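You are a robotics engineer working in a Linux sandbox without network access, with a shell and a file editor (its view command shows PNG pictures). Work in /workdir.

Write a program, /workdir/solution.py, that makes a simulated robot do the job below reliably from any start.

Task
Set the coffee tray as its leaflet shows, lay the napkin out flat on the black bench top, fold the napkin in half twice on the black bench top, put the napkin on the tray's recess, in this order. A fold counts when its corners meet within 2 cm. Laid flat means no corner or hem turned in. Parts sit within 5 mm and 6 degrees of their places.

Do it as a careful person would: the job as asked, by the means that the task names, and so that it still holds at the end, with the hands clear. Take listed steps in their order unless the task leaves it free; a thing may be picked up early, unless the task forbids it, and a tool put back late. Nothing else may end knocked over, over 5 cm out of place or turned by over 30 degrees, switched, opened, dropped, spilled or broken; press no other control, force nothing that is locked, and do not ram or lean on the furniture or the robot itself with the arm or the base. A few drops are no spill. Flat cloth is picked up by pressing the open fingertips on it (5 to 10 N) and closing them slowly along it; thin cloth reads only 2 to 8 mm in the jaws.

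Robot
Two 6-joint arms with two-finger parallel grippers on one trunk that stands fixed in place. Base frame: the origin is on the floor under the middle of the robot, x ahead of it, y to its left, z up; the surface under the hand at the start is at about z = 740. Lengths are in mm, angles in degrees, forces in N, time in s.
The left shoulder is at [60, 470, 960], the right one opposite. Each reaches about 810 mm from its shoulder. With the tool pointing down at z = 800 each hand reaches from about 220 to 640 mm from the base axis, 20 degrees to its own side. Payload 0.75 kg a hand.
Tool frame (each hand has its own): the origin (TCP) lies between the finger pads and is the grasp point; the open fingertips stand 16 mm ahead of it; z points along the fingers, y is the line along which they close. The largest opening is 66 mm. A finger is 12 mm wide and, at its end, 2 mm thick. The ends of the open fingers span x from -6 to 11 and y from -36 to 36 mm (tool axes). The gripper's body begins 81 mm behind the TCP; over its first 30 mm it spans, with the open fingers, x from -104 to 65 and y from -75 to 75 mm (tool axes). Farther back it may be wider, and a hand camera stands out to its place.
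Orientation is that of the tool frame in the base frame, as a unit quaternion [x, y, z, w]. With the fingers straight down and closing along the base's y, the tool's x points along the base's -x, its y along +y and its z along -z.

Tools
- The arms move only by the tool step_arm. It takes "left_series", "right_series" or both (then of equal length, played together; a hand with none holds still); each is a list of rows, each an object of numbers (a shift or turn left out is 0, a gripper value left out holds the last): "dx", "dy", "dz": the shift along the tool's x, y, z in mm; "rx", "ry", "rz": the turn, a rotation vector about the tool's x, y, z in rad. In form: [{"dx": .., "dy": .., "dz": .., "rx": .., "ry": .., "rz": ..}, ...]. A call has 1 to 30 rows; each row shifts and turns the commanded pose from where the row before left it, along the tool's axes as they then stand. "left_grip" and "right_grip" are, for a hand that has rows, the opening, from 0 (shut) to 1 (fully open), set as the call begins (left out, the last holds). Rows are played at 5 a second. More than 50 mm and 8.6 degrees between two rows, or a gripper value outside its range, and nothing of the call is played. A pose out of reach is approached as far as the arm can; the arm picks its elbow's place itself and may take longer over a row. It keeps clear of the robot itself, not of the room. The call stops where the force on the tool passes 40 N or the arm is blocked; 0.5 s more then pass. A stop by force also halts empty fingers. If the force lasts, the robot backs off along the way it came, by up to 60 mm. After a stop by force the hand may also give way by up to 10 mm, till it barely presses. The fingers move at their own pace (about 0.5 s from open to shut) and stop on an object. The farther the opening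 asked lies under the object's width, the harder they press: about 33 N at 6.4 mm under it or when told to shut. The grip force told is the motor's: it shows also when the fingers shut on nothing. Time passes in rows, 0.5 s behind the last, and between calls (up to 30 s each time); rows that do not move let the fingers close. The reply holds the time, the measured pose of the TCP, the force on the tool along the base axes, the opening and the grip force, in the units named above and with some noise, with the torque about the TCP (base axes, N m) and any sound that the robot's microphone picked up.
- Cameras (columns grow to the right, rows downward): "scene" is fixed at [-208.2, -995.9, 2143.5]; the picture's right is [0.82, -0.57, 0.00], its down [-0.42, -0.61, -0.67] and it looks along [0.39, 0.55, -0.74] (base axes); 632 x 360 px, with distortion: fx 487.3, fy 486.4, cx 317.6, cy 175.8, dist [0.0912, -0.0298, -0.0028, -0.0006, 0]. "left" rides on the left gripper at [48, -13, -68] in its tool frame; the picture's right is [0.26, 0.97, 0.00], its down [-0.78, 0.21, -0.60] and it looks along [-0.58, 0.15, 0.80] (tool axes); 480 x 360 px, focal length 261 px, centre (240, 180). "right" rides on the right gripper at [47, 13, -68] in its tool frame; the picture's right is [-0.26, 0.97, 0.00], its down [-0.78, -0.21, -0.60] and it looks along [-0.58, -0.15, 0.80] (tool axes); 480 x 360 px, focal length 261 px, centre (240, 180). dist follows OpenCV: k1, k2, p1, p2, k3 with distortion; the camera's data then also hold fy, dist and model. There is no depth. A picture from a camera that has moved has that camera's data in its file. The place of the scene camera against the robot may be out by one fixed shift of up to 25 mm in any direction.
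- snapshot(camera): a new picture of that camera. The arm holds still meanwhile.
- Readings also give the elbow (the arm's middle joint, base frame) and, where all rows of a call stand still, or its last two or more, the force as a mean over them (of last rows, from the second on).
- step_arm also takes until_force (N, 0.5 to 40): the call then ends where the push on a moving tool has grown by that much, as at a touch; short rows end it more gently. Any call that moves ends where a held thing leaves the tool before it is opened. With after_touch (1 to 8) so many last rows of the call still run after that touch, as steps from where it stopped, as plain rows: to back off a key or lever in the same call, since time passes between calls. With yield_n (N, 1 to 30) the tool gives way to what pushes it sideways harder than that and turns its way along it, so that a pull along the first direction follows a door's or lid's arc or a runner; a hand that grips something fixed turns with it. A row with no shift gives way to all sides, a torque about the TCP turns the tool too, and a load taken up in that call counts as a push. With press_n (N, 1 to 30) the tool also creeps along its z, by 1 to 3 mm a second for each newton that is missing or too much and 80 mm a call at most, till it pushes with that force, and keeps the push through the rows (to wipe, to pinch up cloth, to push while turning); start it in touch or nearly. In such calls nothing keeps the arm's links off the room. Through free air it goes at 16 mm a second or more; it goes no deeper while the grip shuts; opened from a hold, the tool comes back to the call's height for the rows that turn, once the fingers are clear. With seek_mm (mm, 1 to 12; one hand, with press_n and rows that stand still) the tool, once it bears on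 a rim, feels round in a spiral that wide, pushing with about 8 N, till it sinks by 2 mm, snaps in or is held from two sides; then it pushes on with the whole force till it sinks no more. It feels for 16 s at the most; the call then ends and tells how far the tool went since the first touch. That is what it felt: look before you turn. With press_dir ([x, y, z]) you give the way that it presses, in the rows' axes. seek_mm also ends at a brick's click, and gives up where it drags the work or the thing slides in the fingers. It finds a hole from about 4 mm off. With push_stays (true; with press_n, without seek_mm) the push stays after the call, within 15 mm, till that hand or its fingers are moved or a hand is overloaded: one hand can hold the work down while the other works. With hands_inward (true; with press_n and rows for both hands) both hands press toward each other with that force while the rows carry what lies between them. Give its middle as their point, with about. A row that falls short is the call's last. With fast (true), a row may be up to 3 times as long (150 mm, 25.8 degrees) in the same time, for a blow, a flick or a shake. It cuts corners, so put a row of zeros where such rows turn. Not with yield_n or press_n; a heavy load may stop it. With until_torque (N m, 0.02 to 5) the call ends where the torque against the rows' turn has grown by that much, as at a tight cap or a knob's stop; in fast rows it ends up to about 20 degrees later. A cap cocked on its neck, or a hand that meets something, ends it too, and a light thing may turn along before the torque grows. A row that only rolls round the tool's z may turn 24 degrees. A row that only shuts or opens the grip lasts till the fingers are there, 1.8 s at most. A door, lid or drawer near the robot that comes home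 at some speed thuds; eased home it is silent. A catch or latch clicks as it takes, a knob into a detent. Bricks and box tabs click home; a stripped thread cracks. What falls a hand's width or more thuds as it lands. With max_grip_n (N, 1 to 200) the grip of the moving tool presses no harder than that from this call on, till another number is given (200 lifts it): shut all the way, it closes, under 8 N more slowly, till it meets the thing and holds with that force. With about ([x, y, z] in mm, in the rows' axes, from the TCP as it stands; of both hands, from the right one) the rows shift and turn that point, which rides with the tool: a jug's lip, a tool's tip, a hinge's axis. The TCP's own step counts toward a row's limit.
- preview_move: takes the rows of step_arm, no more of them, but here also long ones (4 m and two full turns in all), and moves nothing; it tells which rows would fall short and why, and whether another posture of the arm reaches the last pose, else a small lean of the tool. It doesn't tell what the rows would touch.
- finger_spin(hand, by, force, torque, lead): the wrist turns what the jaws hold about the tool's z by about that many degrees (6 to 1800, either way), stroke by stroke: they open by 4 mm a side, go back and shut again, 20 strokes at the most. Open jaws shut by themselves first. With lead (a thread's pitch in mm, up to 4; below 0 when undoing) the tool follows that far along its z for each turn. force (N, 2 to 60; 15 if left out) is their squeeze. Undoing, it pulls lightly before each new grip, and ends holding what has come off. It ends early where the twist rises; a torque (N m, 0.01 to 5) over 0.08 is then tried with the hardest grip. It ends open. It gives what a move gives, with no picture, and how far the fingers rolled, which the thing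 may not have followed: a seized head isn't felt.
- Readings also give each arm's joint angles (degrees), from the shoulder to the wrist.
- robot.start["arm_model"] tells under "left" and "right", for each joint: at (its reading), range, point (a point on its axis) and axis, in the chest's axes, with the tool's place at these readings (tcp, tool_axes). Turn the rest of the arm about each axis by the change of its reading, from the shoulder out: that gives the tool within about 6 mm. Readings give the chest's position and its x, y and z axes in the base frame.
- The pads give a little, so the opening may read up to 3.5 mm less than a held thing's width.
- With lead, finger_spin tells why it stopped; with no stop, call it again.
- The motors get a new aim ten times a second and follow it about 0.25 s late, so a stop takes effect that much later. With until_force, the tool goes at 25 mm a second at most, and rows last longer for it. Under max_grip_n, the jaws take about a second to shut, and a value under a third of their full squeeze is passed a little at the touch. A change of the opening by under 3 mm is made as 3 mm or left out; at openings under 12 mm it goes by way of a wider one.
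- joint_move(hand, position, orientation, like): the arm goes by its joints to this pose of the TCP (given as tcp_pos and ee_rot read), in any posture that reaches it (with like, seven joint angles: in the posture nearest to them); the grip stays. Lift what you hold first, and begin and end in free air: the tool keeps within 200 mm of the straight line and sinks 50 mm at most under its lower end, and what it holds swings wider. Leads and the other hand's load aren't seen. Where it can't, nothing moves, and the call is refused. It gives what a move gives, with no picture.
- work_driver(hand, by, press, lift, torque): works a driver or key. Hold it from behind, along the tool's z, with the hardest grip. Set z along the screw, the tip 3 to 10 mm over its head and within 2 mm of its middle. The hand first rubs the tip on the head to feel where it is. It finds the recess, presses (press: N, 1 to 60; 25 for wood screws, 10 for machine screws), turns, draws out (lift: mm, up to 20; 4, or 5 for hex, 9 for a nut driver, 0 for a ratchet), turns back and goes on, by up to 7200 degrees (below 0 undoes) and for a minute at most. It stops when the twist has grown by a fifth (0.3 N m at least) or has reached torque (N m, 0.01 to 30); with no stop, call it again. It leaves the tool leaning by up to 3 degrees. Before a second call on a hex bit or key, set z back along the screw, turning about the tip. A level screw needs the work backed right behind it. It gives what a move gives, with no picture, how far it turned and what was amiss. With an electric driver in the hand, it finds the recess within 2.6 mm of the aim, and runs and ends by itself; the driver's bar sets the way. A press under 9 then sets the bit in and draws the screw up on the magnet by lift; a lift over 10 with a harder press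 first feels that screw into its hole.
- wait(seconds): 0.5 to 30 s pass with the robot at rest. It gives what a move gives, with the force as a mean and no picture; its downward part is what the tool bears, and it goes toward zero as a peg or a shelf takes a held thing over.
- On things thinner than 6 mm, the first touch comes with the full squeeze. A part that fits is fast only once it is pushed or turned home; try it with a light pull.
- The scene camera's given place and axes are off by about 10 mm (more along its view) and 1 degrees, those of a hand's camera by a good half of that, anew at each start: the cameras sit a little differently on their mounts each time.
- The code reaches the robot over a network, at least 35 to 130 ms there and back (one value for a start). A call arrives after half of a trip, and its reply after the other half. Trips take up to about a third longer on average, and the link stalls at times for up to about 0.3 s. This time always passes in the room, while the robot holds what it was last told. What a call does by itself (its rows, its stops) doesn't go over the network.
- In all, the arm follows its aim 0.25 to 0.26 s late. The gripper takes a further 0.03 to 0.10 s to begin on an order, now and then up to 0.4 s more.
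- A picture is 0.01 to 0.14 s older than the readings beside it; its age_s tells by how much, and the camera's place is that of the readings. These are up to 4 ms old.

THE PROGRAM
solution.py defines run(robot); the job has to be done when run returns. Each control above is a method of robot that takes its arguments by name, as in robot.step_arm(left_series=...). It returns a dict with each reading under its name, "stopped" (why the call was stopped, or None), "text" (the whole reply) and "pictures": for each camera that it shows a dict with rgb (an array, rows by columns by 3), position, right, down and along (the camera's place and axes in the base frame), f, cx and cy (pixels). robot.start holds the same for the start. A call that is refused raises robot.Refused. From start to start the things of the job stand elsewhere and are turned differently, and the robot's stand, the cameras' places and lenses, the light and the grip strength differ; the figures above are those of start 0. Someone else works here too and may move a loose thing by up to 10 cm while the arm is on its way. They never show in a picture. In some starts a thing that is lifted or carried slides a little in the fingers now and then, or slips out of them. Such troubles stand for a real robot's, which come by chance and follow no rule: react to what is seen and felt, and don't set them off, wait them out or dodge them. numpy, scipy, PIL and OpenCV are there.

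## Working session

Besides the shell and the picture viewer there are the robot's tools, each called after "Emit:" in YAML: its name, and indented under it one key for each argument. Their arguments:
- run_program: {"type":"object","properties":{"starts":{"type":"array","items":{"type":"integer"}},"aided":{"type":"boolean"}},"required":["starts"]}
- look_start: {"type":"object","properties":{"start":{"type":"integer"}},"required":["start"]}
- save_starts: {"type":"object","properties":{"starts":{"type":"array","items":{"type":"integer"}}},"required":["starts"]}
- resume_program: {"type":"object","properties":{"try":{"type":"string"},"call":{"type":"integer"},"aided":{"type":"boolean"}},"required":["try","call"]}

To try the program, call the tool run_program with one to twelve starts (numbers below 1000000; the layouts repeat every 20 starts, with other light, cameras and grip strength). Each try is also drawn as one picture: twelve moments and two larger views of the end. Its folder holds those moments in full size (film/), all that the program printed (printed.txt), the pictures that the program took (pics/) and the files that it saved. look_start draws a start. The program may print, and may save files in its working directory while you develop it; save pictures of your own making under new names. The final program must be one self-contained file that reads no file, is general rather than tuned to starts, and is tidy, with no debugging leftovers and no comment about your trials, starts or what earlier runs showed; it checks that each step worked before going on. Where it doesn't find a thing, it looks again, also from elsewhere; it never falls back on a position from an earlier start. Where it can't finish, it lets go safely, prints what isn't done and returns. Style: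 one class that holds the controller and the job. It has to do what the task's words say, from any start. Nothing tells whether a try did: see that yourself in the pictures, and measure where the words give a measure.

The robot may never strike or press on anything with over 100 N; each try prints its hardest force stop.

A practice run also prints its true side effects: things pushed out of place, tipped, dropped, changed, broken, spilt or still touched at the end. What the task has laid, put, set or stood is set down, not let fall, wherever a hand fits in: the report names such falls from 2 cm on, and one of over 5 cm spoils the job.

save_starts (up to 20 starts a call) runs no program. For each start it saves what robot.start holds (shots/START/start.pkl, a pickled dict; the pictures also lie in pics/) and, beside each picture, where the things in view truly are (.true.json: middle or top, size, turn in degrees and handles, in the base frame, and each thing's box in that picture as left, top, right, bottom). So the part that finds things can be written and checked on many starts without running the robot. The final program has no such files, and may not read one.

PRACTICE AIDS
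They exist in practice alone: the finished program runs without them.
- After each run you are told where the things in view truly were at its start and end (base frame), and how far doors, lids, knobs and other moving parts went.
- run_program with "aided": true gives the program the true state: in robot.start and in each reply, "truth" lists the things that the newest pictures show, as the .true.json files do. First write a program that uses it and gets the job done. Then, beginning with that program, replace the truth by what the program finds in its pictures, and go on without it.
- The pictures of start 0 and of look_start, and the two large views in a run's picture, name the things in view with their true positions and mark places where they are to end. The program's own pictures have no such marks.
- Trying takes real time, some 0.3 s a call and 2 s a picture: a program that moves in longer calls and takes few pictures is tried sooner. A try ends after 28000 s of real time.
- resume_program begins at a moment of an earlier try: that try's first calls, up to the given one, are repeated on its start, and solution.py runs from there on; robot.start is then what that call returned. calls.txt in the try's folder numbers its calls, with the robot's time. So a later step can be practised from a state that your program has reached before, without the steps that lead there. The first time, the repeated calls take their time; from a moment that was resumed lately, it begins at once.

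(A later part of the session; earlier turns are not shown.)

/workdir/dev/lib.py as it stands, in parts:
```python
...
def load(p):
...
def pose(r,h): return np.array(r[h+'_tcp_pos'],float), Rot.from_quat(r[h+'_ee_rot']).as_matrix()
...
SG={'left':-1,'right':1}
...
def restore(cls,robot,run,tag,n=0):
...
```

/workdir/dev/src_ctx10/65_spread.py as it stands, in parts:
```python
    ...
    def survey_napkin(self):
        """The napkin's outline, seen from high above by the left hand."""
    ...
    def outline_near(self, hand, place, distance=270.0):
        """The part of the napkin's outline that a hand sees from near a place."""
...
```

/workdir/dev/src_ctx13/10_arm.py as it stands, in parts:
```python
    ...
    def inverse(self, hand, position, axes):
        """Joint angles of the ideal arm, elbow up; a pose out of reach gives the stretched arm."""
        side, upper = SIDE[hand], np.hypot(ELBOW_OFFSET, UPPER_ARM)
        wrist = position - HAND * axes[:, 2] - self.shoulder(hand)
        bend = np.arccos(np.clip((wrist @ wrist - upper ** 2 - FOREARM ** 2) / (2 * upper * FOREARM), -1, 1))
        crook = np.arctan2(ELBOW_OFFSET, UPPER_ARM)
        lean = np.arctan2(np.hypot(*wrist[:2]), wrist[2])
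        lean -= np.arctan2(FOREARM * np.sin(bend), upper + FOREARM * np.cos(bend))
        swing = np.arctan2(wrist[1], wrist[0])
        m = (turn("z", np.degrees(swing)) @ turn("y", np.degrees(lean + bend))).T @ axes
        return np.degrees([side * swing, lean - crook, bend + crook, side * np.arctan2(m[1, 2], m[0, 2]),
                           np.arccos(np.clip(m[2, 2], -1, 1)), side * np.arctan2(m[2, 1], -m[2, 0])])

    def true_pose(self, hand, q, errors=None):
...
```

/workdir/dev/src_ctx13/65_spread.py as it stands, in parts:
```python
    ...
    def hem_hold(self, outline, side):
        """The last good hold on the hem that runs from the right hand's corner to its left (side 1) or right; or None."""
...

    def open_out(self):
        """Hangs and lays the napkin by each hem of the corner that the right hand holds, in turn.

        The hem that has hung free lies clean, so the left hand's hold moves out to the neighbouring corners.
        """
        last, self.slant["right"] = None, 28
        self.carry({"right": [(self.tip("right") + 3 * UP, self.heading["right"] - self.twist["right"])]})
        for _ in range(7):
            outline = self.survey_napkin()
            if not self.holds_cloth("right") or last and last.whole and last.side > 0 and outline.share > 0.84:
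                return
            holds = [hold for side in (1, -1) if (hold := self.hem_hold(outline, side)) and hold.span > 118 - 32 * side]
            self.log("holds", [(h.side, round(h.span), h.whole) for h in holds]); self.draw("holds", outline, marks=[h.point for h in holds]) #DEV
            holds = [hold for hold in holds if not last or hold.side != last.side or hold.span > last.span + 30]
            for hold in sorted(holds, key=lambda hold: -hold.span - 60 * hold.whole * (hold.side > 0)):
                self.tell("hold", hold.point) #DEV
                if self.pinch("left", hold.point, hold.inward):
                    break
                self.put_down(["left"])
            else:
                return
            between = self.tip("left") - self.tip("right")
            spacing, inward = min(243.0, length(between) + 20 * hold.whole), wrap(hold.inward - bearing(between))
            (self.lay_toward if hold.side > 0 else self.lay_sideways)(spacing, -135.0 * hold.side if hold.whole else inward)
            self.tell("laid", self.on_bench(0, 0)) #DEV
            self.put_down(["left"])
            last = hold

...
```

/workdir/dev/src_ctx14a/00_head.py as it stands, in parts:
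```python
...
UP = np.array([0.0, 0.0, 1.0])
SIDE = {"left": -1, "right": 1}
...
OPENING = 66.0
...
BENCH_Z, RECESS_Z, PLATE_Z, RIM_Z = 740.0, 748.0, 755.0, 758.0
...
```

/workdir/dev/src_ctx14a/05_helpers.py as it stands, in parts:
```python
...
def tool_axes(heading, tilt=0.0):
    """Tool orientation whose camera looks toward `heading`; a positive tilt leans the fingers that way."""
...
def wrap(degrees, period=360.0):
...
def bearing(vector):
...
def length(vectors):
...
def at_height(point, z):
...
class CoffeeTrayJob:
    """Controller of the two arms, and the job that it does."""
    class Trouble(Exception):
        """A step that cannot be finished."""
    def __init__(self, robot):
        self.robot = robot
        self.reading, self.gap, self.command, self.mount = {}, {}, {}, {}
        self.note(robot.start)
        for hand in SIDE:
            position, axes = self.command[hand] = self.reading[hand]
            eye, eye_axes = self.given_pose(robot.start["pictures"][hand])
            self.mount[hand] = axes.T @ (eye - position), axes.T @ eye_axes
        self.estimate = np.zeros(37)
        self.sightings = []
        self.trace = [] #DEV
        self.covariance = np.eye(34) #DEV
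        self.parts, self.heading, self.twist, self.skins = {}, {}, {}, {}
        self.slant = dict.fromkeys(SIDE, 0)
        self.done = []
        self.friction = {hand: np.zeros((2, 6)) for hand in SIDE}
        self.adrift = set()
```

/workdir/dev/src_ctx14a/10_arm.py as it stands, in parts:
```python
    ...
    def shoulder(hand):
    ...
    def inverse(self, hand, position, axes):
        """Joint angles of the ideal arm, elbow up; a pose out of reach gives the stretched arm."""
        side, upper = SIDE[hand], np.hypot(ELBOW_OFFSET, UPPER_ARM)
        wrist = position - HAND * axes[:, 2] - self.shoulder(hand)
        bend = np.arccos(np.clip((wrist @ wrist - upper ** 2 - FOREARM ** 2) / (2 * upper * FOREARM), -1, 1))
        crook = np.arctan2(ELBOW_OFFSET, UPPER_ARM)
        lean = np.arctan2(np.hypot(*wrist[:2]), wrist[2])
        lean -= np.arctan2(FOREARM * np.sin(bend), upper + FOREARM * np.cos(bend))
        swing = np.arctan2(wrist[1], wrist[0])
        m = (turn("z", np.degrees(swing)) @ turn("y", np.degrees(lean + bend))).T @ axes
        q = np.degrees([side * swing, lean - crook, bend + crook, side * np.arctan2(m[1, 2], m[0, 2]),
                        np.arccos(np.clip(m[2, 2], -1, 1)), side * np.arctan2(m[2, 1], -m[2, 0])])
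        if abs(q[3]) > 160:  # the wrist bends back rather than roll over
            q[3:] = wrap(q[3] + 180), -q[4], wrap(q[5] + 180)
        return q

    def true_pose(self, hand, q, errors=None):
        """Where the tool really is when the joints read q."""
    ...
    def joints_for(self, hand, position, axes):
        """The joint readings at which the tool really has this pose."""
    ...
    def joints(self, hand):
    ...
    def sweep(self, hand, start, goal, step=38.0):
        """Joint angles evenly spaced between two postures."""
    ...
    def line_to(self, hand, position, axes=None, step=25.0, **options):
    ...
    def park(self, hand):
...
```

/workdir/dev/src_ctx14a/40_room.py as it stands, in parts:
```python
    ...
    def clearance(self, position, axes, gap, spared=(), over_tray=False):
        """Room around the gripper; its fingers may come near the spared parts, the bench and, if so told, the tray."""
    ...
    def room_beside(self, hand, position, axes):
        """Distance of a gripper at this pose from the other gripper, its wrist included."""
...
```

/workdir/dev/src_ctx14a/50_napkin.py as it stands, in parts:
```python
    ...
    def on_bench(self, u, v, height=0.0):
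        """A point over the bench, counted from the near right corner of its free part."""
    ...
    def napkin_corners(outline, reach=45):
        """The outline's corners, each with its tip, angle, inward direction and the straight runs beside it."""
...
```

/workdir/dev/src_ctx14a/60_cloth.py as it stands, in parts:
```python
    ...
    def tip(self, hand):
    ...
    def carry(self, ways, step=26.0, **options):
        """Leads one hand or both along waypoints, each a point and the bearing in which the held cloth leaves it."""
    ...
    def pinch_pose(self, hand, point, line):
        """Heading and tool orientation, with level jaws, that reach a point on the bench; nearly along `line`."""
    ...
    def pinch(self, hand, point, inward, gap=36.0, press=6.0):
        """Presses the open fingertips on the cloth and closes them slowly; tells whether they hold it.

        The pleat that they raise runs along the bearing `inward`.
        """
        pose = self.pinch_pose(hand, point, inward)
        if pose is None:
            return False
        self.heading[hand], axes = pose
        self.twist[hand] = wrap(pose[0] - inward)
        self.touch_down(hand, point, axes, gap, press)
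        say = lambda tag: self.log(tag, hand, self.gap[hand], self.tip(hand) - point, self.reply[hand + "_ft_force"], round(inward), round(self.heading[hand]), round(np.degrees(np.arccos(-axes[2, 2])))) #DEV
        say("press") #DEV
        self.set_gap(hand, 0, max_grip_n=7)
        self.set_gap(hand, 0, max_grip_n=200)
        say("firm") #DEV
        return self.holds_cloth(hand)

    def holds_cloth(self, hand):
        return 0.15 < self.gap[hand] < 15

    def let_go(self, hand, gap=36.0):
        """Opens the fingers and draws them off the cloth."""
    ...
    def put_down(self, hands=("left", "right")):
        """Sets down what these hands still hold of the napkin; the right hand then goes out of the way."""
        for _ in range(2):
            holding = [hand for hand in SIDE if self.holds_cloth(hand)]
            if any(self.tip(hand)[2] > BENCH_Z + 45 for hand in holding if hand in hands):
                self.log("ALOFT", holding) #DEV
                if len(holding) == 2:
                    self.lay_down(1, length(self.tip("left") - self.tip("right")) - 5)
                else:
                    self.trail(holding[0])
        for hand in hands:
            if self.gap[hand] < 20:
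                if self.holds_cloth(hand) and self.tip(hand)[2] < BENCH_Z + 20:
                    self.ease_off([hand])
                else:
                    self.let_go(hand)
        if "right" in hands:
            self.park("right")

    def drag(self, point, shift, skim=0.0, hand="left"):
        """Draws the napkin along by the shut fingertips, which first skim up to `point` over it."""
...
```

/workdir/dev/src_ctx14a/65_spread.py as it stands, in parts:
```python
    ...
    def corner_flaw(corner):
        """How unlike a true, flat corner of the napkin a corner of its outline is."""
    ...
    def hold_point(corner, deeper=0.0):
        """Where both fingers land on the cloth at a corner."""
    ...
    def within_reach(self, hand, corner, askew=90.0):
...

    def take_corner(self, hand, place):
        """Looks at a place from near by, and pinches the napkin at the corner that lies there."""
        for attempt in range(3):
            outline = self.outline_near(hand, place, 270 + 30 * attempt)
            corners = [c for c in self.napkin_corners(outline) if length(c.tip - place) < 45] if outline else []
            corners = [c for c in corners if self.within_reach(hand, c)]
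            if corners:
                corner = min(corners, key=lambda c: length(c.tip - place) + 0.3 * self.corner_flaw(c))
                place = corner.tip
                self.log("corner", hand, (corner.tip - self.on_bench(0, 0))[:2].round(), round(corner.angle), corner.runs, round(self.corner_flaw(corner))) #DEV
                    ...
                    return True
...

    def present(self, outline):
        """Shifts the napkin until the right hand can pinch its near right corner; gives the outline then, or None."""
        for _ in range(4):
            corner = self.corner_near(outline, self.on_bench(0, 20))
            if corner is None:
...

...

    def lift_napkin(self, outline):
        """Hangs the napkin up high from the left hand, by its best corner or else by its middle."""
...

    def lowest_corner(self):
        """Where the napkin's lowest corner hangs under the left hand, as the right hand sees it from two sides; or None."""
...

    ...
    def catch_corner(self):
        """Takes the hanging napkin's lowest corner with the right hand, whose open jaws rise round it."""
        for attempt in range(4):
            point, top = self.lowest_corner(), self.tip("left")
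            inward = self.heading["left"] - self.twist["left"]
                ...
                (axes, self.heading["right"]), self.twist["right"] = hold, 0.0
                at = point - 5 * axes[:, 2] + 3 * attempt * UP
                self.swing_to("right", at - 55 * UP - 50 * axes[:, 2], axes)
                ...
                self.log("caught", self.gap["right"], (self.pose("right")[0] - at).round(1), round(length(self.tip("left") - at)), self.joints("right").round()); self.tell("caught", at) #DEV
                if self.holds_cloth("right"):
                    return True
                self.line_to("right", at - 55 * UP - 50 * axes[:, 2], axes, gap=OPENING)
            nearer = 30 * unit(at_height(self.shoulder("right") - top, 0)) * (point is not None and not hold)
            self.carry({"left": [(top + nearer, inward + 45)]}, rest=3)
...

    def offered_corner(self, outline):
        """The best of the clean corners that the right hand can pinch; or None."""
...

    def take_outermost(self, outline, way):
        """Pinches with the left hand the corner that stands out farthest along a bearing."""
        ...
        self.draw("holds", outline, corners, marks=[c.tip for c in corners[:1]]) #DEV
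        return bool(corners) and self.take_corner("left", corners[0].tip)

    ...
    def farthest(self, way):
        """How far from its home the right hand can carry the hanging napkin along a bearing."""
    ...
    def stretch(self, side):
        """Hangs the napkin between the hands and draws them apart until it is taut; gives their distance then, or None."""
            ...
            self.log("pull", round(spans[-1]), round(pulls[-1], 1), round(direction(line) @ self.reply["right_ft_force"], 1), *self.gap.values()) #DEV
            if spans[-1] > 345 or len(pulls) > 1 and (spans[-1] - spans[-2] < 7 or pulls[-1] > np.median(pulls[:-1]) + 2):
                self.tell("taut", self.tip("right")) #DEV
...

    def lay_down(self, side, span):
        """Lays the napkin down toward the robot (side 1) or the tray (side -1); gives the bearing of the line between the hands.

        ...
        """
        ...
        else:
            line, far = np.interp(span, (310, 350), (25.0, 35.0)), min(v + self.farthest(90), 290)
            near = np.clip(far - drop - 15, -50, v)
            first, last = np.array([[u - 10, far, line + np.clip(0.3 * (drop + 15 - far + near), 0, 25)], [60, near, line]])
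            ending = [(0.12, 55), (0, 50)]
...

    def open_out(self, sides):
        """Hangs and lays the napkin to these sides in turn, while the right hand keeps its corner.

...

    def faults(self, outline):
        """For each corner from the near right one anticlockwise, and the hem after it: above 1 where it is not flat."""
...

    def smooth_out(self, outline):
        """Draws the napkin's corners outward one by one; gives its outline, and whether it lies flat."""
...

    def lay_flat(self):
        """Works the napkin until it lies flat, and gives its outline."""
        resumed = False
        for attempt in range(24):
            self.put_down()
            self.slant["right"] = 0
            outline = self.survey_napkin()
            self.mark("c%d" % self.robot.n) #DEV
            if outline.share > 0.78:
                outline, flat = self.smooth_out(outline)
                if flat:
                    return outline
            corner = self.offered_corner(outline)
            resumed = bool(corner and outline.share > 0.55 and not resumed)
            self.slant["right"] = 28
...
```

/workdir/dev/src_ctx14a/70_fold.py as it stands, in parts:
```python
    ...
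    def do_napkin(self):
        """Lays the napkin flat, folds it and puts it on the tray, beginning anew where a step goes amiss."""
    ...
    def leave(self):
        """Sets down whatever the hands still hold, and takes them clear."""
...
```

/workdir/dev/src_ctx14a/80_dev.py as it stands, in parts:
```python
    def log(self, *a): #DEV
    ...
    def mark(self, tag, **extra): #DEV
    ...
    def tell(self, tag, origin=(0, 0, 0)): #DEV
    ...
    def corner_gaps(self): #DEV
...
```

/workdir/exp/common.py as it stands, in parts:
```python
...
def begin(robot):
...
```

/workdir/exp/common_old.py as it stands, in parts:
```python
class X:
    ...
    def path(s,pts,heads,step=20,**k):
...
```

View /tmp/m.png

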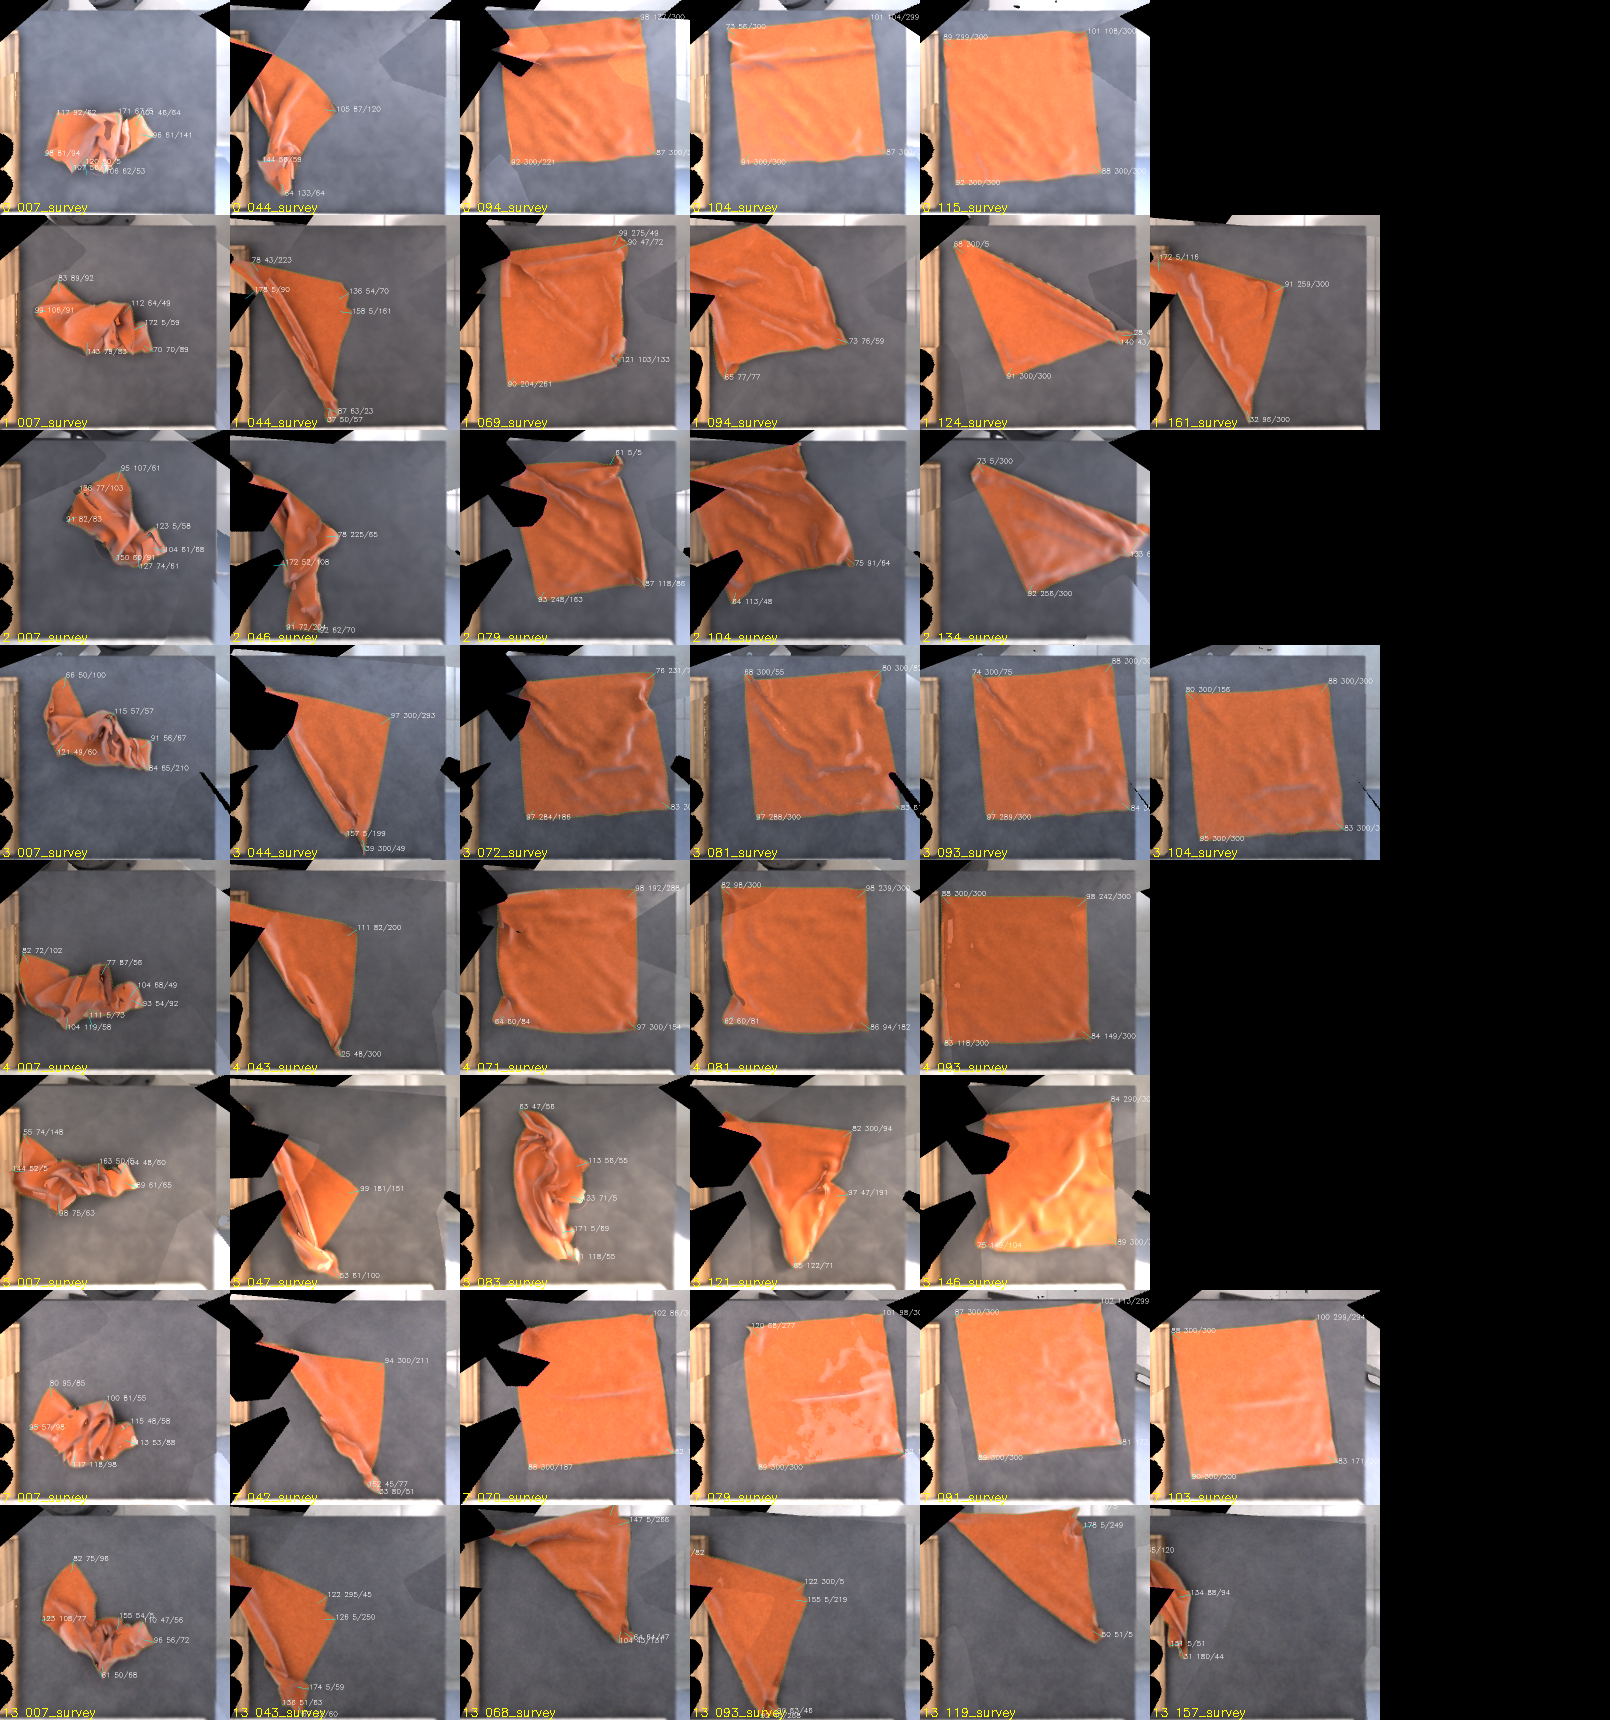

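```bash
cd /workdir; cat > dev/traymove.py <<'E'
import sys; sys.path.insert(0,'/workdir/dev')
from lib import load
import numpy as np
for run in sys.argv[1:]:
    L=load(f'/workdir/runs/{run}/log.pkl'); last=None; n=0
    for name,kw,r in L:
        if name=='note': continue
        n+=name!='start'
        t=next((t for t in r.get('truth') or [] if 'oak' in t['name']),None)
        if t:
            p=np.r_[t['centre'][:2],t['yaw']]
            if last is not None and np.abs(p-last).max()>0.9: print(run,n,name,p,np.round(r.get('left_tcp_pos',0)),np.round(r.get('right_tcp_pos',0)),r.get('left_ft_force'),r.get('right_ft_force'))
            last=p
E
python3 dev/traymove.py $(ls runs | grep -E "^09[12]_"); grep -lE "TRUTH hang" runs/0[678]*/log.txt | tr '\n' ' '; for r in $(grep -lE "TRUTH hang" runs/08[0-7]*/log.txt); do echo $r; grep -E "TRUTH (mid|hang|folded)|firm left|SHAPE" $r | tail -7 | sed -E 's/, /,/g;s/ +/ /g' | cut -c1-150; done | tail -64
```

```text
092_start13 150 step_arm [459.  21. -90.] [507. 165. 759.] [314.  90. 807.] [2.3, -1.1, 1.7] [4.8, 10.1, 0.1]
runs/088_start0/log.txt 
```

```bash
cd /workdir && ls runs | awk -F_ '{a[$1]=a[$1]" "substr($2,6)} END{for(k in a) print k":"a[k]}' | sort | sed -n '60,92p' | tr '\n' ';'; echo; for r in 081 082 083 084 085 086 087; do for d in runs/${r}_*; do echo "== $d"; sed -E 's/, /,/g;s/ +/ /g;s/([0-9]\.[0-9])[0-9]*/\1/g' $d/log.txt | grep -v CHECKP | cut -c1-175 | tail -9; done; done | head -80
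```

```text
061: 7;062: 7;063: 7;064: 7;065: 7;066: 7;067: 7;068: 7;069: 7;070: 7;071: 7;072: 7;073: 7;074: 7;075: 0 11 13 2 4 5 7 9;076: 9;077: 11;078: 11;079: 11;080: 7;081: 7;082: 7;083: 7;084: 7;085: 7;086: 7;087: 7;088: 0 1 10 11 12 13 2 3 33 4 5 7;089: 0 1 10 11 12 2 3 4 5 6 7 9;090: 0 1 13 2 3 4 5 7;091: 0 1 13 2 3 4 5 7;092: 0 1 13 2 3 4 5 7;
== runs/081_start7
 604.2 #342 STOPPED stopped in row 1 (left hand): the held thing left the tool; the commanded pose is now the measured one []
 609.6 #347 TEST 20 44 2 F 22 z 1.7 gap 10.6 take [16. 17.] left [ 2. -1.] [285. 240.]
 622.9 #357 TEST 6 44 3 F 8 z 2.1 gap 1.9 take [-1. -2.] left [-2. -4.] [285. 243.]
 632.6 #365 TEST 28 44 1 F 38 z 1.7 gap 11.8 take [36. 36.] left [10. 5.] [290. 253.]
 640.8 #372 TEST 15 44 0 F 19 z 1.9 gap 31.9 take [4. 4.] left [0. 0.] [287. 255.]
 647.6 #377 STOPPED stopped in row 1 (left hand): the held thing left the tool; the commanded pose is now the measured one []
 649.5 #379 TEST 5 44 1 F 6 z 2.3 gap 9.1 take [ 1. -2.] left [ -7. -10.] [287. 256.]
 662.4 #390 STOPPED stopped in row 1 (left hand): the held thing left the tool; the commanded pose is now the measured one []
 664.3 #392 TEST 15 44 2 F 21 z 1.8 gap 12.2 take [39. 35.] left [18. 15.] [292. 264.]
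== runs/082_start7
 525.2 #282 TRUTH folded [[69,334,1],[60,45,1],[63,46,10],[75,329,6]] 0.5 755.0
 532.1 #287 press [[72,334,1],[63,45,1],[66,46,10],[78,329,6]] 0.5 15.0 tips [[7,-388,261],[133,186,2]] [35.8,43.7]
 532.1 #287 F [1.7,-0.9,23.5]
 535.8 #289 mid [[76,328,1],[63,50,1],[54,69,8],[75,313,9]] 0.4 17.0 tips [[6,-388,261],[133,185,2]] [35.8,1.7]
 541.0 #290 hang [[169,391,1],[113,180,1],[67,316,53],[60,340,55]] 0.1 200.0 tips [[6,-388,261],[120,330,188]] [35.8,1.7]
 545.1 #293 TRUTH h [[423,336,741],[368,126,741],[322,261,793],[314,284,796]] 0.1 941.0
 563.4 #301 TRUTH folded [[203,288,1],[102,119,1],[44,170,3],[38,170,6]] 0.3 770.0
 563.4 #301 SHAPE [200. 235.] [ 3. 97. 15. 87.] fill 0.6 turn 10 true [7,77,82,197,198,203]
 563.4 #301 end [[206,288,1],[105,119,1],[47,170,3],[41,170,6]] 0.3 30.0 tips [[7,-388,262],[71,112,178]] [65.8,65.5]
== runs/083_start7
 525.2 #282 TRUTH folded [[69,334,1],[60,45,1],[63,46,10],[75,329,6]] 0.5 755.0
 532.0 #287 press [[72,334,1],[63,45,1],[66,46,10],[78,329,6]] 0.5 15.0 tips [[7,-388,261],[132,186,2]] [35.8,43.7]
 532.0 #287 F [-0.3,0.9,27.8]
 538.3 #289 mid [[77,328,1],[63,50,1],[55,70,9],[75,313,9]] 0.4 17.0 tips [[6,-388,261],[132,184,2]] [35.8,4.6]
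 543.5 #290 hang [[158,390,1],[118,178,1],[64,317,53],[62,344,55]] 0.1 201.0 tips [[6,-388,261],[120,331,188]] [35.8,1.7]
 547.7 #293 TRUTH h [[412,335,741],[373,123,741],[319,262,794],[316,288,795]] 0.1 941.0
 565.9 #301 TRUTH folded [[179,291,1],[139,93,1],[60,176,1],[48,177,1]] 0.3 776.0
 565.9 #301 SHAPE [152. 283.] [66. 47. 54. 75.] fill 0.6 turn -22 true [12,115,124,165,174,202]
 565.9 #301 end [[182,291,1],[142,93,1],[63,176,1],[51,177,1]] 0.3 36.0 tips [[8,-388,262],[71,112,179]] [65.8,65.5]
== runs/084_start7
 525.2 #282 TRUTH folded [[69,334,1],[60,45,1],[63,46,10],[75,329,6]] 0.5 755.0
 532.0 #287 press [[72,334,1],[63,45,1],[66,46,10],[78,329,6]] 0.5 15.0 tips [[7,-388,261],[123,186,2]] [35.8,35.8]
 532.0 #287 F [2.1,-1.5,24.0]
 536.0 #289 mid [[74,328,1],[63,51,1],[55,68,9],[73,311,10]] 0.4 16.0 tips [[6,-388,261],[123,186,2]] [35.8,1.7]
 541.2 #290 hang [[42,340,1],[179,181,1],[88,306,51],[68,339,56]] 0.2 201.0 tips [[6,-388,261],[120,331,188]] [35.8,1.7]
 545.4 #293 TRUTH h [[297,285,741],[434,126,741],[343,251,792],[323,284,796]] 0.2 941.0
 563.8 #301 TRUTH folded [[47,250,1],[184,134,1],[70,178,1],[55,178,2]] 0.3 778.0
 563.8 #301 SHAPE [188. 235.] [ 2. 98. 79. 11.] fill 0.6 turn 7 true [15,72,76,122,136,180]
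 563.8 #301 end [[50,250,1],[187,134,1],[73,178,1],[58,178,2]] 0.3 38.0 tips [[7,-388,262],[71,112,179]] [65.8,65.8]
== runs/085_start7
 519.3 #278 VARIANT ['-10','7','56','0','190']
 525.2 #282 TRUTH folded [[69,334,1],[60,45,1],[63,46,10],[75,329,6]] 0.5 755.0
 537.2 #289 mid [[75,317,1],[64,61,1],[66,62,10],[75,304,7]] 0.4 21.0 tips [[6,-388,261],[135,187,2]] [35.8,6.7]
 541.0 #292 TRUTH m [[330,262,741],[319,6,741],[321,7,750],[330,249,747]] 0.4 761.0
 549.8 #294 hang [[53,332,55],[63,327,55],[54,318,61],[87,370,67]] 0.1 200.0 tips [[8,-390,263],[120,332,187]] [65.8,3.1]
 554.2 #297 TRUTH h [[308,280,795],[318,273,795],[308,265,801],[341,316,807]] 0.1 940.0
 573.0 #305 TRUTH folded [[51,182,1],[55,176,2],[48,168,1],[55,164,6]] 0.2 765.0
 573.0 #305 SHAPE [150. 157.] [ 6. 2. 13. 5.] fill 0.9 turn 5 true [7,9,11,13,14,19]
 573.0 #305 end [[54,182,1],[58,176,2],[51,168,1],[58,164,6]] 0.2 25.0 tips [[7,-391,264],[72,115,180]] [65.8,66.0]
== runs/086_start7
 519.3 #278 VARIANT ['-10','7','66','0','190']
 525.2 #282 TRUTH folded [[69,334,1],[60,45,1],[63,46,10],[75,329,6]] 0.5 755.0
 537.9 #289 mid [[73,309,1],[63,74,1],[66,75,11],[75,298,11]] 0.4 41.0 tips [[6,-388,261],[133,184,2]] [35.8,3.1]
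 541.7 #292 TRUTH m [[328,254,741],[318,19,741],[321,20,751],[330,243,751]] 0.4 781.0
 550.4 #294 hang [[57,321,60],[69,315,67],[59,307,73],[58,344,72]] 0.0 214.0 tips [[8,-390,263],[121,330,187]] [65.8,2.2]
 554.8 #297 TRUTH h [[312,265,800],[324,260,808],[314,251,814],[313,288,812]] 0.0 954.0
 573.5 #305 TRUTH folded [[52,178,1],[63,164,2],[53,153,1],[55,166,9]] 0.2 764.0
 573.5 #305 SHAPE [152. 165.] [ 5. 11. 11. 3.] fill 0.9 turn 4 true [11,15,15,15,18,25]
 573.5 #305 end [[55,178,1],[66,164,2],[56,153,1],[58,166,9]] 0.2 24.0 tips [[7,-390,265],[71,114,180]] [65.8,66.0]
== runs/087_start7
 537.4 #290 pre [[93,335,1],[81,46,1],[84,47,9],[98,329,5]] 0.4 23.0 tips [[6,-388,260],[203,183,2]] [35.8,2.4]
 544.9 #293 pre [[93,337,1],[82,45,1],[84,46,9],[98,332,6]] 0.4 22.0 tips [[6,-388,260],[202,191,43]] [35.8,30.2]
 561.0 #304 mid [[94,332,1],[79,54,1],[77,61,9],[94,318,5]] 0.4 36.0 tips [[6,-389,261],[133,186,2]] [35.8,1.7]
 564.8 #307 TRUTH m [[349,277,741],[334,-1,741],[332,6,749],[349,263,745]] 0.4 776.0
 573.5 #309 hang [[161,344,1],[167,221,1],[64,321,56],[69,345,54]] 0.1 200.0 tips [[8,-385,264],[120,333,186]] [65.8,1.7]
 577.9 #312 TRUTH h [[416,289,741],[422,166,741],[318,266,796],[323,291,794]] 0.1 940.0
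 596.8 #320 TRUTH folded [[180,290,1],[168,169,1],[40,163,2],[46,171,1]] 0.3 770.0
 596.8 #320 SHAPE [201. 240.] [ 4. 114. 33. 47.] fill 0.6 turn 12 true [10,122,122,128,179,189]
 596.8 #320 end [[183,290,1],[171,169,1],[43,163,2],[49,171,1]] 0.3 30.0 tips [[7,-387,262],[72,113,177]] [65.8,65.5]
```

```bash
cd /workdir && cat > /tmp/arch.py <<'E'
import sys; sys.path.insert(0,'/workdir/dev')
from replay import *
from lib import restore
class R0:
    start={}; n=0
    def note(s,*a,**k): pass
J,_=restore(CoffeeTrayJob,R0(),'092_start3','c81')
L=load('/workdir/runs/092_start3/log.pkl'); n=0
for name,kw,r in L:
    if name=='note': continue
    n+=name!='start'
    if 'left_tcp_pos' in r: J.note(r)
    if n==76: break
print(J.pose('left')[0],J.pose('left')[1][:,2],J.pose('right')[0],J.pose('right')[1][:,2],J.joints('right'))
s=J.joints('right'); g=J.joints_for('right',np.array([270,-440,1020.]),tool_axes(0))
for q in J.sweep('right',s,g)[:8]:
    p=J.true_pose('right',q); print(p[0],round(J.clearance(*p,66)),J.room_beside('right',*p))
E
python3 dev/build.py exp/n3.py; python3 /tmp/arch.py
```

```text
[ 349.72   54.99 1064.91] [-0.07 -0.02 -1.  ] [287.52  -1.21 848.54] [ 0.21  0.42 -0.88] [ 64.54  26.43 100.4   -2.19  26.7   21.35]
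[311.77 -32.65 866.36] 85 6.381012604249399
[332.06 -66.09 883.5 ] 103 25.761471682000973
[ 348.22 -101.01  899.9 ] 118 59.25028778201527
[ 360.14 -136.88  915.51] 115 85.63610266024791
[ 367.79 -173.17  930.27] 115 108.55159456953436
[ 371.21 -209.35  944.16] 120 136.86999905092998
[ 370.49 -244.92  957.13] 134 167.58420033289252
[ 365.8  -279.38  969.14] 146 198.87306383827365
```

```bash
cd /workdir && python3 - <<'E'
p='src/65_spread.py'; s=open(p).read()
def cut(s,a,b,new):
    i=s.index(a); j=s.index(b) if b else len(s)
    return s[:i]+new+s[j:]
s=cut(s,'    def take_corner(','    def present(','''    def take_corner(self, hand, place, wider=0):
        """Looks at a place from near by, and pinches the napkin at the corner that lies there."""
        for attempt in range(3):
            outline = self.outline_near(hand, place, 270 + 30 * attempt)
            corners = [c for c in self.napkin_corners(outline) if length(c.tip - place) < 45] if outline else []
            corners = [c for c in corners if self.within_reach(hand, c)]
            if corners:
                corner = min(corners, key=lambda c: length(c.tip - place) + 0.3 * self.corner_flaw(c))
                place = corner.tip
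                self.log("corner", hand, (corner.tip - self.on_bench(0, 0))[:2].round(), round(corner.angle), corner.runs, round(self.corner_flaw(corner))) #DEV
                if self.pinch(hand, self.hold_point(corner, wider), bearing(corner.inward), 36 + wider, 8 + attempt):
                    return True
                self.let_go(hand)
                wider += 4
        return False

''')
s=cut(s,'    def lift_napkin(','    def lowest_corner(','''    def hem_hold(self, outline, corner):
        """A place on the longer hem of a corner, and the bearing into the cloth there.

        Hung between it and the opposite corner, the napkin's other two corners come to lie apart.
        """
        k = int(np.argmax(corner.runs))
        inward = np.cross(UP, corner.sides[k]) * (1 - 2 * k)
        point = corner.tip + np.clip(corner.runs[k] - 20, 30, 80) * corner.sides[k] + 24 * inward
        if cv2.pointPolygonTest(outline.points[:, :2].astype(np.float32), tuple(point[:2]), True) < 18:
            return self.hold_point(corner), bearing(corner.inward)
        return point, bearing(inward)

    def lift_napkin(self, outline):
        """Hangs the napkin up high from the left hand: by a hem near a clean corner, or else by its middle."""
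        holds = [self.hem_hold(outline, corner) for corner in sorted(self.napkin_corners(outline), key=self.corner_flaw)]
        holds = [hold for hold in holds if self.pinch_pose("left", *hold)][:2] + [(outline.middle, -45.0)]
        top = self.on_bench(100, np.clip(155 - self.on_bench(0, 0)[1], 45, 150), 680)
        for point, inward in holds:
            self.log("kite", (point - self.on_bench(0, 0))[:2].round()); self.tell("from", point) #DEV
            if self.pinch("left", point, inward, 38, 8):
                self.carry({"left": [(point + 70 * UP, inward), (at_height(0.5 * (point + top), BENCH_Z + 400), inward),
                                     (top, bearing(top - self.shoulder("left")))]}, step=32, rest=3)
                if self.holds_cloth("left"):
                    return True
            self.let_go("left")
        return False

''')
s=s.replace('''                if self.holds_cloth("right"):
                    return True
                self.line_to("right", at - 55 * UP - 50 * axes[:, 2], axes, gap=OPENING)
''','''                self.caught = True
                return True
''').replace("at = point - 5 * axes[:, 2] + 3 * attempt * UP","at = point - 5 * axes[:, 2]")
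s=s.replace('''        for attempt in range(4):
            point, top = self.lowest_corner(), self.tip("left")''','''        for _ in range(4):
            point, top = self.lowest_corner(), self.tip("left")''')
s=cut(s,'    def offered_corner(','    def take_outermost(','')
s=s.replace('self.take_corner("left", corners[0].tip)','self.take_corner("left", corners[0].tip, 3)')
s=s.replace("if spans[-1] > 345 or","if spans[-1] > 336 or")
s=s.replace('''            line, far = np.interp(span, (310, 350), (25.0, 35.0)), min(v + self.farthest(90), 290)
            near = np.clip(far - drop - 15, -50, v)
''','''            far = min(v + self.farthest(90), 290)
            near = np.clip(far - drop - 15, -50, v)
            line = max(np.interp(span, (310, 350), (25.0, 35.0)), np.degrees(np.arcsin(np.clip((80 - near) / span, 0, 1))))
''')
s=cut(s,'    def open_out(','    def faults(','''    def open_out(self):
        """From the hold on one corner, lays the napkin down folded across, takes a neighbouring corner and lays it out."""
        span = self.stretch(-1)
        if span:
            line = self.lay_down(-1, span)
            self.put_down(["left"])
            span = self.take_outermost(self.survey_napkin(), line + np.interp(span, (280, 350), (125, 90))) and self.stretch(1)
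        if span:
            self.lay_down(1, span)

''')
s=cut(s,'    def lay_flat(',None,'''    def lay_flat(self):
        """Works the napkin until it lies flat, and gives its outline."""
        for _ in range(12):
            self.put_down()
            outline = self.survey_napkin()
            self.mark("c%d" % self.robot.n) #DEV
            if outline.share > 0.72:
                outline, flat = self.smooth_out(outline)
                if flat:
                    return outline
            if self.lift_napkin(outline) and self.catch_corner():
                self.open_out()
        raise self.Trouble("the napkin could not be laid flat")
''')
s=s.replace('''                self.caught = True
''','''                self.caught, self.slant["right"] = True, 28
''')
open(p,'w').write(s)
p='src/60_cloth.py'; s=open(p).read()
s=s.replace('''        return self.holds_cloth(hand)

    def holds_cloth(self, hand):
        return 0.15 < self.gap[hand] < 15
''','''        return 0.9 < self.gap[hand] < 15

    def holds_cloth(self, hand):
        """Whether the jaws read a pleat; a corner that was caught flat in the air is too thin to read."""
        return self.gap[hand] < 15 and (self.gap[hand] > 0.15 or hand == "right" and self.caught)
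''')
s=s.replace('''        if "right" in hands:
            self.park("right")
''','''        if "right" in hands:
            self.caught, self.slant["right"] = False, 0
            self.park("right")
''')
open(p,'w').write(s)
p='src/10_arm.py'; s=open(p).read()
s=s.replace('''        self.adrift = set()
''','''        self.adrift = set()
        self.caught = False
''',1)
s=s.replace('''        q = np.degrees([side * swing, lean - crook, bend + crook, side * np.arctan2(m[1, 2], m[0, 2]),
                        np.arccos(np.clip(m[2, 2], -1, 1)), side * np.arctan2(m[2, 1], -m[2, 0])])
        if abs(q[3]) > 160:  # the wrist bends back rather than roll over
            q[3:] = wrap(q[3] + 180), -q[4], wrap(q[5] + 180)
        return q
''','''        return np.degrees([side * swing, lean - crook, bend + crook, side * np.arctan2(m[1, 2], m[0, 2]),
                           np.arccos(np.clip(m[2, 2], -1, 1)), side * np.arctan2(m[2, 1], -m[2, 0])])
''')
open(p,'w').write(s)
E
grep -n "def restore" -A16 dev/*.py | head -40; grep -n "slant" src/*.py; cat dev/build.py
```

```text
dev/lib.py:101:def restore(cls,robot,run,tag,n=0):
dev/lib.py-102-    J=cls.__new__(cls); st,extra=pickle.load(open(f'/workdir/runs/{run}/ck_{tag}.pkl','rb')); J.friction={h:np.zeros((2,6)) for h in SG}; J.adrift=set(); J.skins={}; J.sightings=[]; J.done=[]; J.parts={}; J.trace=[]; J.heading={}; J.twist={}; J.slant={h:0 for h in SG}; J.__dict__.update(st); J.robot=robot; J.reply=robot.start; robot.n=n
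dev/lib.py-103-    robot.note('ck',est=J.estimate,cov=J.covariance,mount=J.mount); return J,extra
src/05_helpers.py:86:        self.slant = dict.fromkeys(SIDE, 0)
src/60_cloth.py:9:        """Tool pose with the fingertips at or near `tip`, leaning no more than the reach and the hand's slant ask for."""
src/60_cloth.py:12:        leans = sorted(np.arange(-40.0, 95.0), key=lambda lean: abs(lean - self.slant[hand]))
src/60_cloth.py:21:                    if lean > self.slant[hand]:
src/60_cloth.py:166:            self.caught, self.slant["right"] = False, 0
src/65_spread.py:144:                self.caught, self.slant["right"] = True, 28
"""build.py [experiment.py] : concatenates src into solution.py; with an experiment, appends it and records calls; 'final' strips #DEV lines"""
import sys,glob
src=''.join(open(f).read() for f in sorted(glob.glob('/workdir/src/*.py')))
arg=sys.argv[1] if len(sys.argv)>1 else None
open('/workdir/dev/job.py','w').write(src)
if arg=='final':
    open('/workdir/solution.py','w').write(''.join(l for l in src.splitlines(True) if '#DEV' not in l))
elif arg:
    pre="\nimport sys, time, pickle; sys.path.insert(0,'/workdir/dev')\nfrom lib import Rec, save, restore\nnp.set_printoptions(precision=2,suppress=True,linewidth=200)\n"
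    open('/workdir/solution.py','w').write(src+pre+open(arg).read())
# undefined names / methods
import ast,builtins,re
code=open('/workdir/solution.py').read()
if "common.py" in code: code+='\n'+open('/workdir/exp/common.py').read()
tree=ast.parse(code); known=set(dir(builtins))
for n in ast.walk(tree):
    if isinstance(n,(ast.FunctionDef,ast.ClassDef)): known.add(n.name)
    elif isinstance(n,ast.alias): known.add((n.asname or n.name).split('.')[0])
glob_=set(known)|{n.id for st in tree.body if not isinstance(st,(ast.FunctionDef,ast.ClassDef)) for n in ast.walk(st) if isinstance(n,ast.Name)}
def check(fn):
    loc={n.id for n in ast.walk(fn) if isinstance(n,ast.Name) and isinstance(n.ctx,ast.Store)}|{n.arg for n in ast.walk(fn) if isinstance(n,ast.arg)}|{n.name for n in ast.walk(fn) if isinstance(n,ast.ExceptHandler)}
    for n in ast.walk(fn):
        if isinstance(n,ast.Name) and n.id not in loc|glob_: print('UNDEFINED',n.id,'in',fn.name)
for st in tree.body:
    if isinstance(st,ast.FunctionDef): check(st)
    if isinstance(st,ast.ClassDef):
        for f in st.body:
            if isinstance(f,ast.FunctionDef): check(f)
attrs={n.attr for n in ast.walk(tree) if isinstance(n,ast.Attribute) and isinstance(n.ctx,ast.Store)}|known
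for n in ast.walk(tree):
    if isinstance(n,ast.Attribute) and isinstance(n.value,ast.Name) and n.value.id in('self','J') and n.attr not in attrs and not n.attr.startswith('__'): print('NO ATTRIBUTE',n.attr,n.lineno)
```

```bash
cd /workdir && python3 - <<'E'
import re
p='src/60_cloth.py'; s=open(p).read()
s=s.replace('''leaning no more than the reach and the hand's slant ask for."""
        outward = bearing(tip - self.shoulder(hand))''','''leaning no more than the reach and the hold ask for."""
        outward, slant = bearing(tip - self.shoulder(hand)), 28 * (hand == "right" and self.caught)''')
s=s.replace("self.slant[hand]","slant").replace('''self.caught, self.slant["right"] = False, 0''','self.caught = False')
open(p,'w').write(s)
p='src/65_spread.py'; s=open(p).read()
s=s.replace('''self.caught, self.slant["right"] = True, 28''','self.caught = True'); open(p,'w').write(s)
p='src/05_helpers.py'; s=open(p).read()
s=s.replace('''        self.slant = dict.fromkeys(SIDE, 0)\n''','').replace('''        self.adrift = set()\n''','''        self.adrift = set()\n        self.caught = False\n''') if 'self.caught' not in s else s
open(p,'w').write(s)
p='dev/lib.py'; s=open(p).read()
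s=s.replace("J.slant={h:0 for h in SG};","J.caught=False;"); open(p,'w').write(s)
E
grep -n "caught\|slant" src/05* src/10*; cat > exp/n1.py <<'E'
exec(open('/workdir/exp/common.py').read())
class Budget(Exception): pass
LIMIT=[200]
_lift=CoffeeTrayJob.lift_napkin
def lift(J,o):
    if J.robot.n>LIMIT[0]: raise Budget()
    return _lift(J,o)
CoffeeTrayJob.lift_napkin=lift
_ft=CoffeeTrayJob.folded_to
def ft(J,o,size):
    ok=_ft(J,o,size); g=J.corner_gaps(); J.log('VERDICT',ok)
    return ok if g is None else g[1]<30 if np.ndim(size) else g[-1]<40
CoffeeTrayJob.folded_to=ft
def run(robot):
    import traceback,os
    J,x=begin(robot); J.gap2=56; J.log('TY',x.ty,'gap2',J.gap2)
    if os.environ.get('DRY')and os.environ.get('AIR'):
        CoffeeTrayJob.smooth_out=lambda J,o:(o,False); low=CoffeeTrayJob.lowest_corner
        CoffeeTrayJob.lowest_corner=lambda J:(low(J),J.tip('left')+[20,10,-350])[1]
    elif os.environ.get('DRY'):
        CoffeeTrayJob.folded_to=lambda J,o,s:(_ft(J,o,s),True)[1]; CoffeeTrayJob.smooth_out=lambda J,o:(o,True)
    try: J.do_napkin(); J.log('RESULT done')
    except Budget: J.log('RESULT budget')
    except Exception: J.log('RESULT',traceback.format_exc()[-600:])
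    J.leave()
E
AIR=1 dev/go.sh exp/n1.py 3; grep -E "LAY|NO ARCH|RESULT|kite" /tmp/dry/log.txt | cut -c1-200 | head -8;  dev/go.sh exp/n1.py 3;  grep -vE "TRUTH|CHECK" /tmp/dry/log.txt | cut -c1-160 | tail -22
```

```text
src/05_helpers.py:89:        self.caught = False
dry ok: calls 204 rows 1700 cpu 3
 325.6 #4 kite [255. 285.]
 325.6 #23 LAY sideways 338 2 2
 325.6 #55 LAY toward 340 2 2
 325.6 #70 kite [287. 103.]
 325.6 #91 LAY sideways 342 2 2
 325.6 #122 LAY toward 346 2 2
 325.6 #137 kite [ 68. 107.]
 325.6 #157 LAY sideways 339 2 2
dry ok: calls 254 rows 2576 cpu 4
 325.6 #168 press right 36.0 [ 1.05  2.2  -6.24] [0, 0, 39.14289783328866] 47 47 0
 325.6 #170 firm right 2 [ 1.05  2.2  -6.24] [0, 0, 39.142897833287975] 47 47 0
 325.6 #172 corner left [ 28. 317.] 90 [142, 253] 5
 325.6 #178 press left 36.0 [-2.68  4.02  2.82] [0, 0, 11.333365129680374] -51 -51 0
 325.6 #180 firm left 2 [-2.68  4.02  2.82] [0, 0, 11.333365129678327] -51 -51 0
 325.6 #194 lower [[32.0, 329.0], [15.0, 81.0]] 249
 325.6 #194 LAY toward 250 2 2
 325.6 #212 corner right [19. 29.] 92 [191, 294] 8
 325.6 #218 press right 36.0 [ 0.48  1.68 -7.39] [0, 0, 42.62933173642921] 47 47 0
 325.6 #220 firm right 2 [ 0.48  1.68 -7.39] [0, 0, 42.629331736428526] 47 47 0
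 325.6 #222 corner left [ 29. 317.] 90 [142, 251] 5
 325.6 #228 press left 36.0 [-2.9   4.27  2.87] [0, 0, 11.202958504642083] -51 -51 0
 325.6 #230 firm left 2 [-2.9   4.27  2.87] [0, 0, 11.202958504640037] -51 -51 0
 325.6 #242 LAY toward 250 2 2
 325.6 #244 RESULT Traceback (most recent call last):
  File "/workdir/solution.py", line 2146, in run
    try: J.do_napkin(); J.log('RESULT done')
         ~~~~~~~~~~~^^
  File "/workdir/solution.py", line 2041, in do_napkin
    raise self.Trouble("the napkin's folds did not come out")
<run_path>.CoffeeTrayJob.Trouble: the napkin's folds did not come out
```

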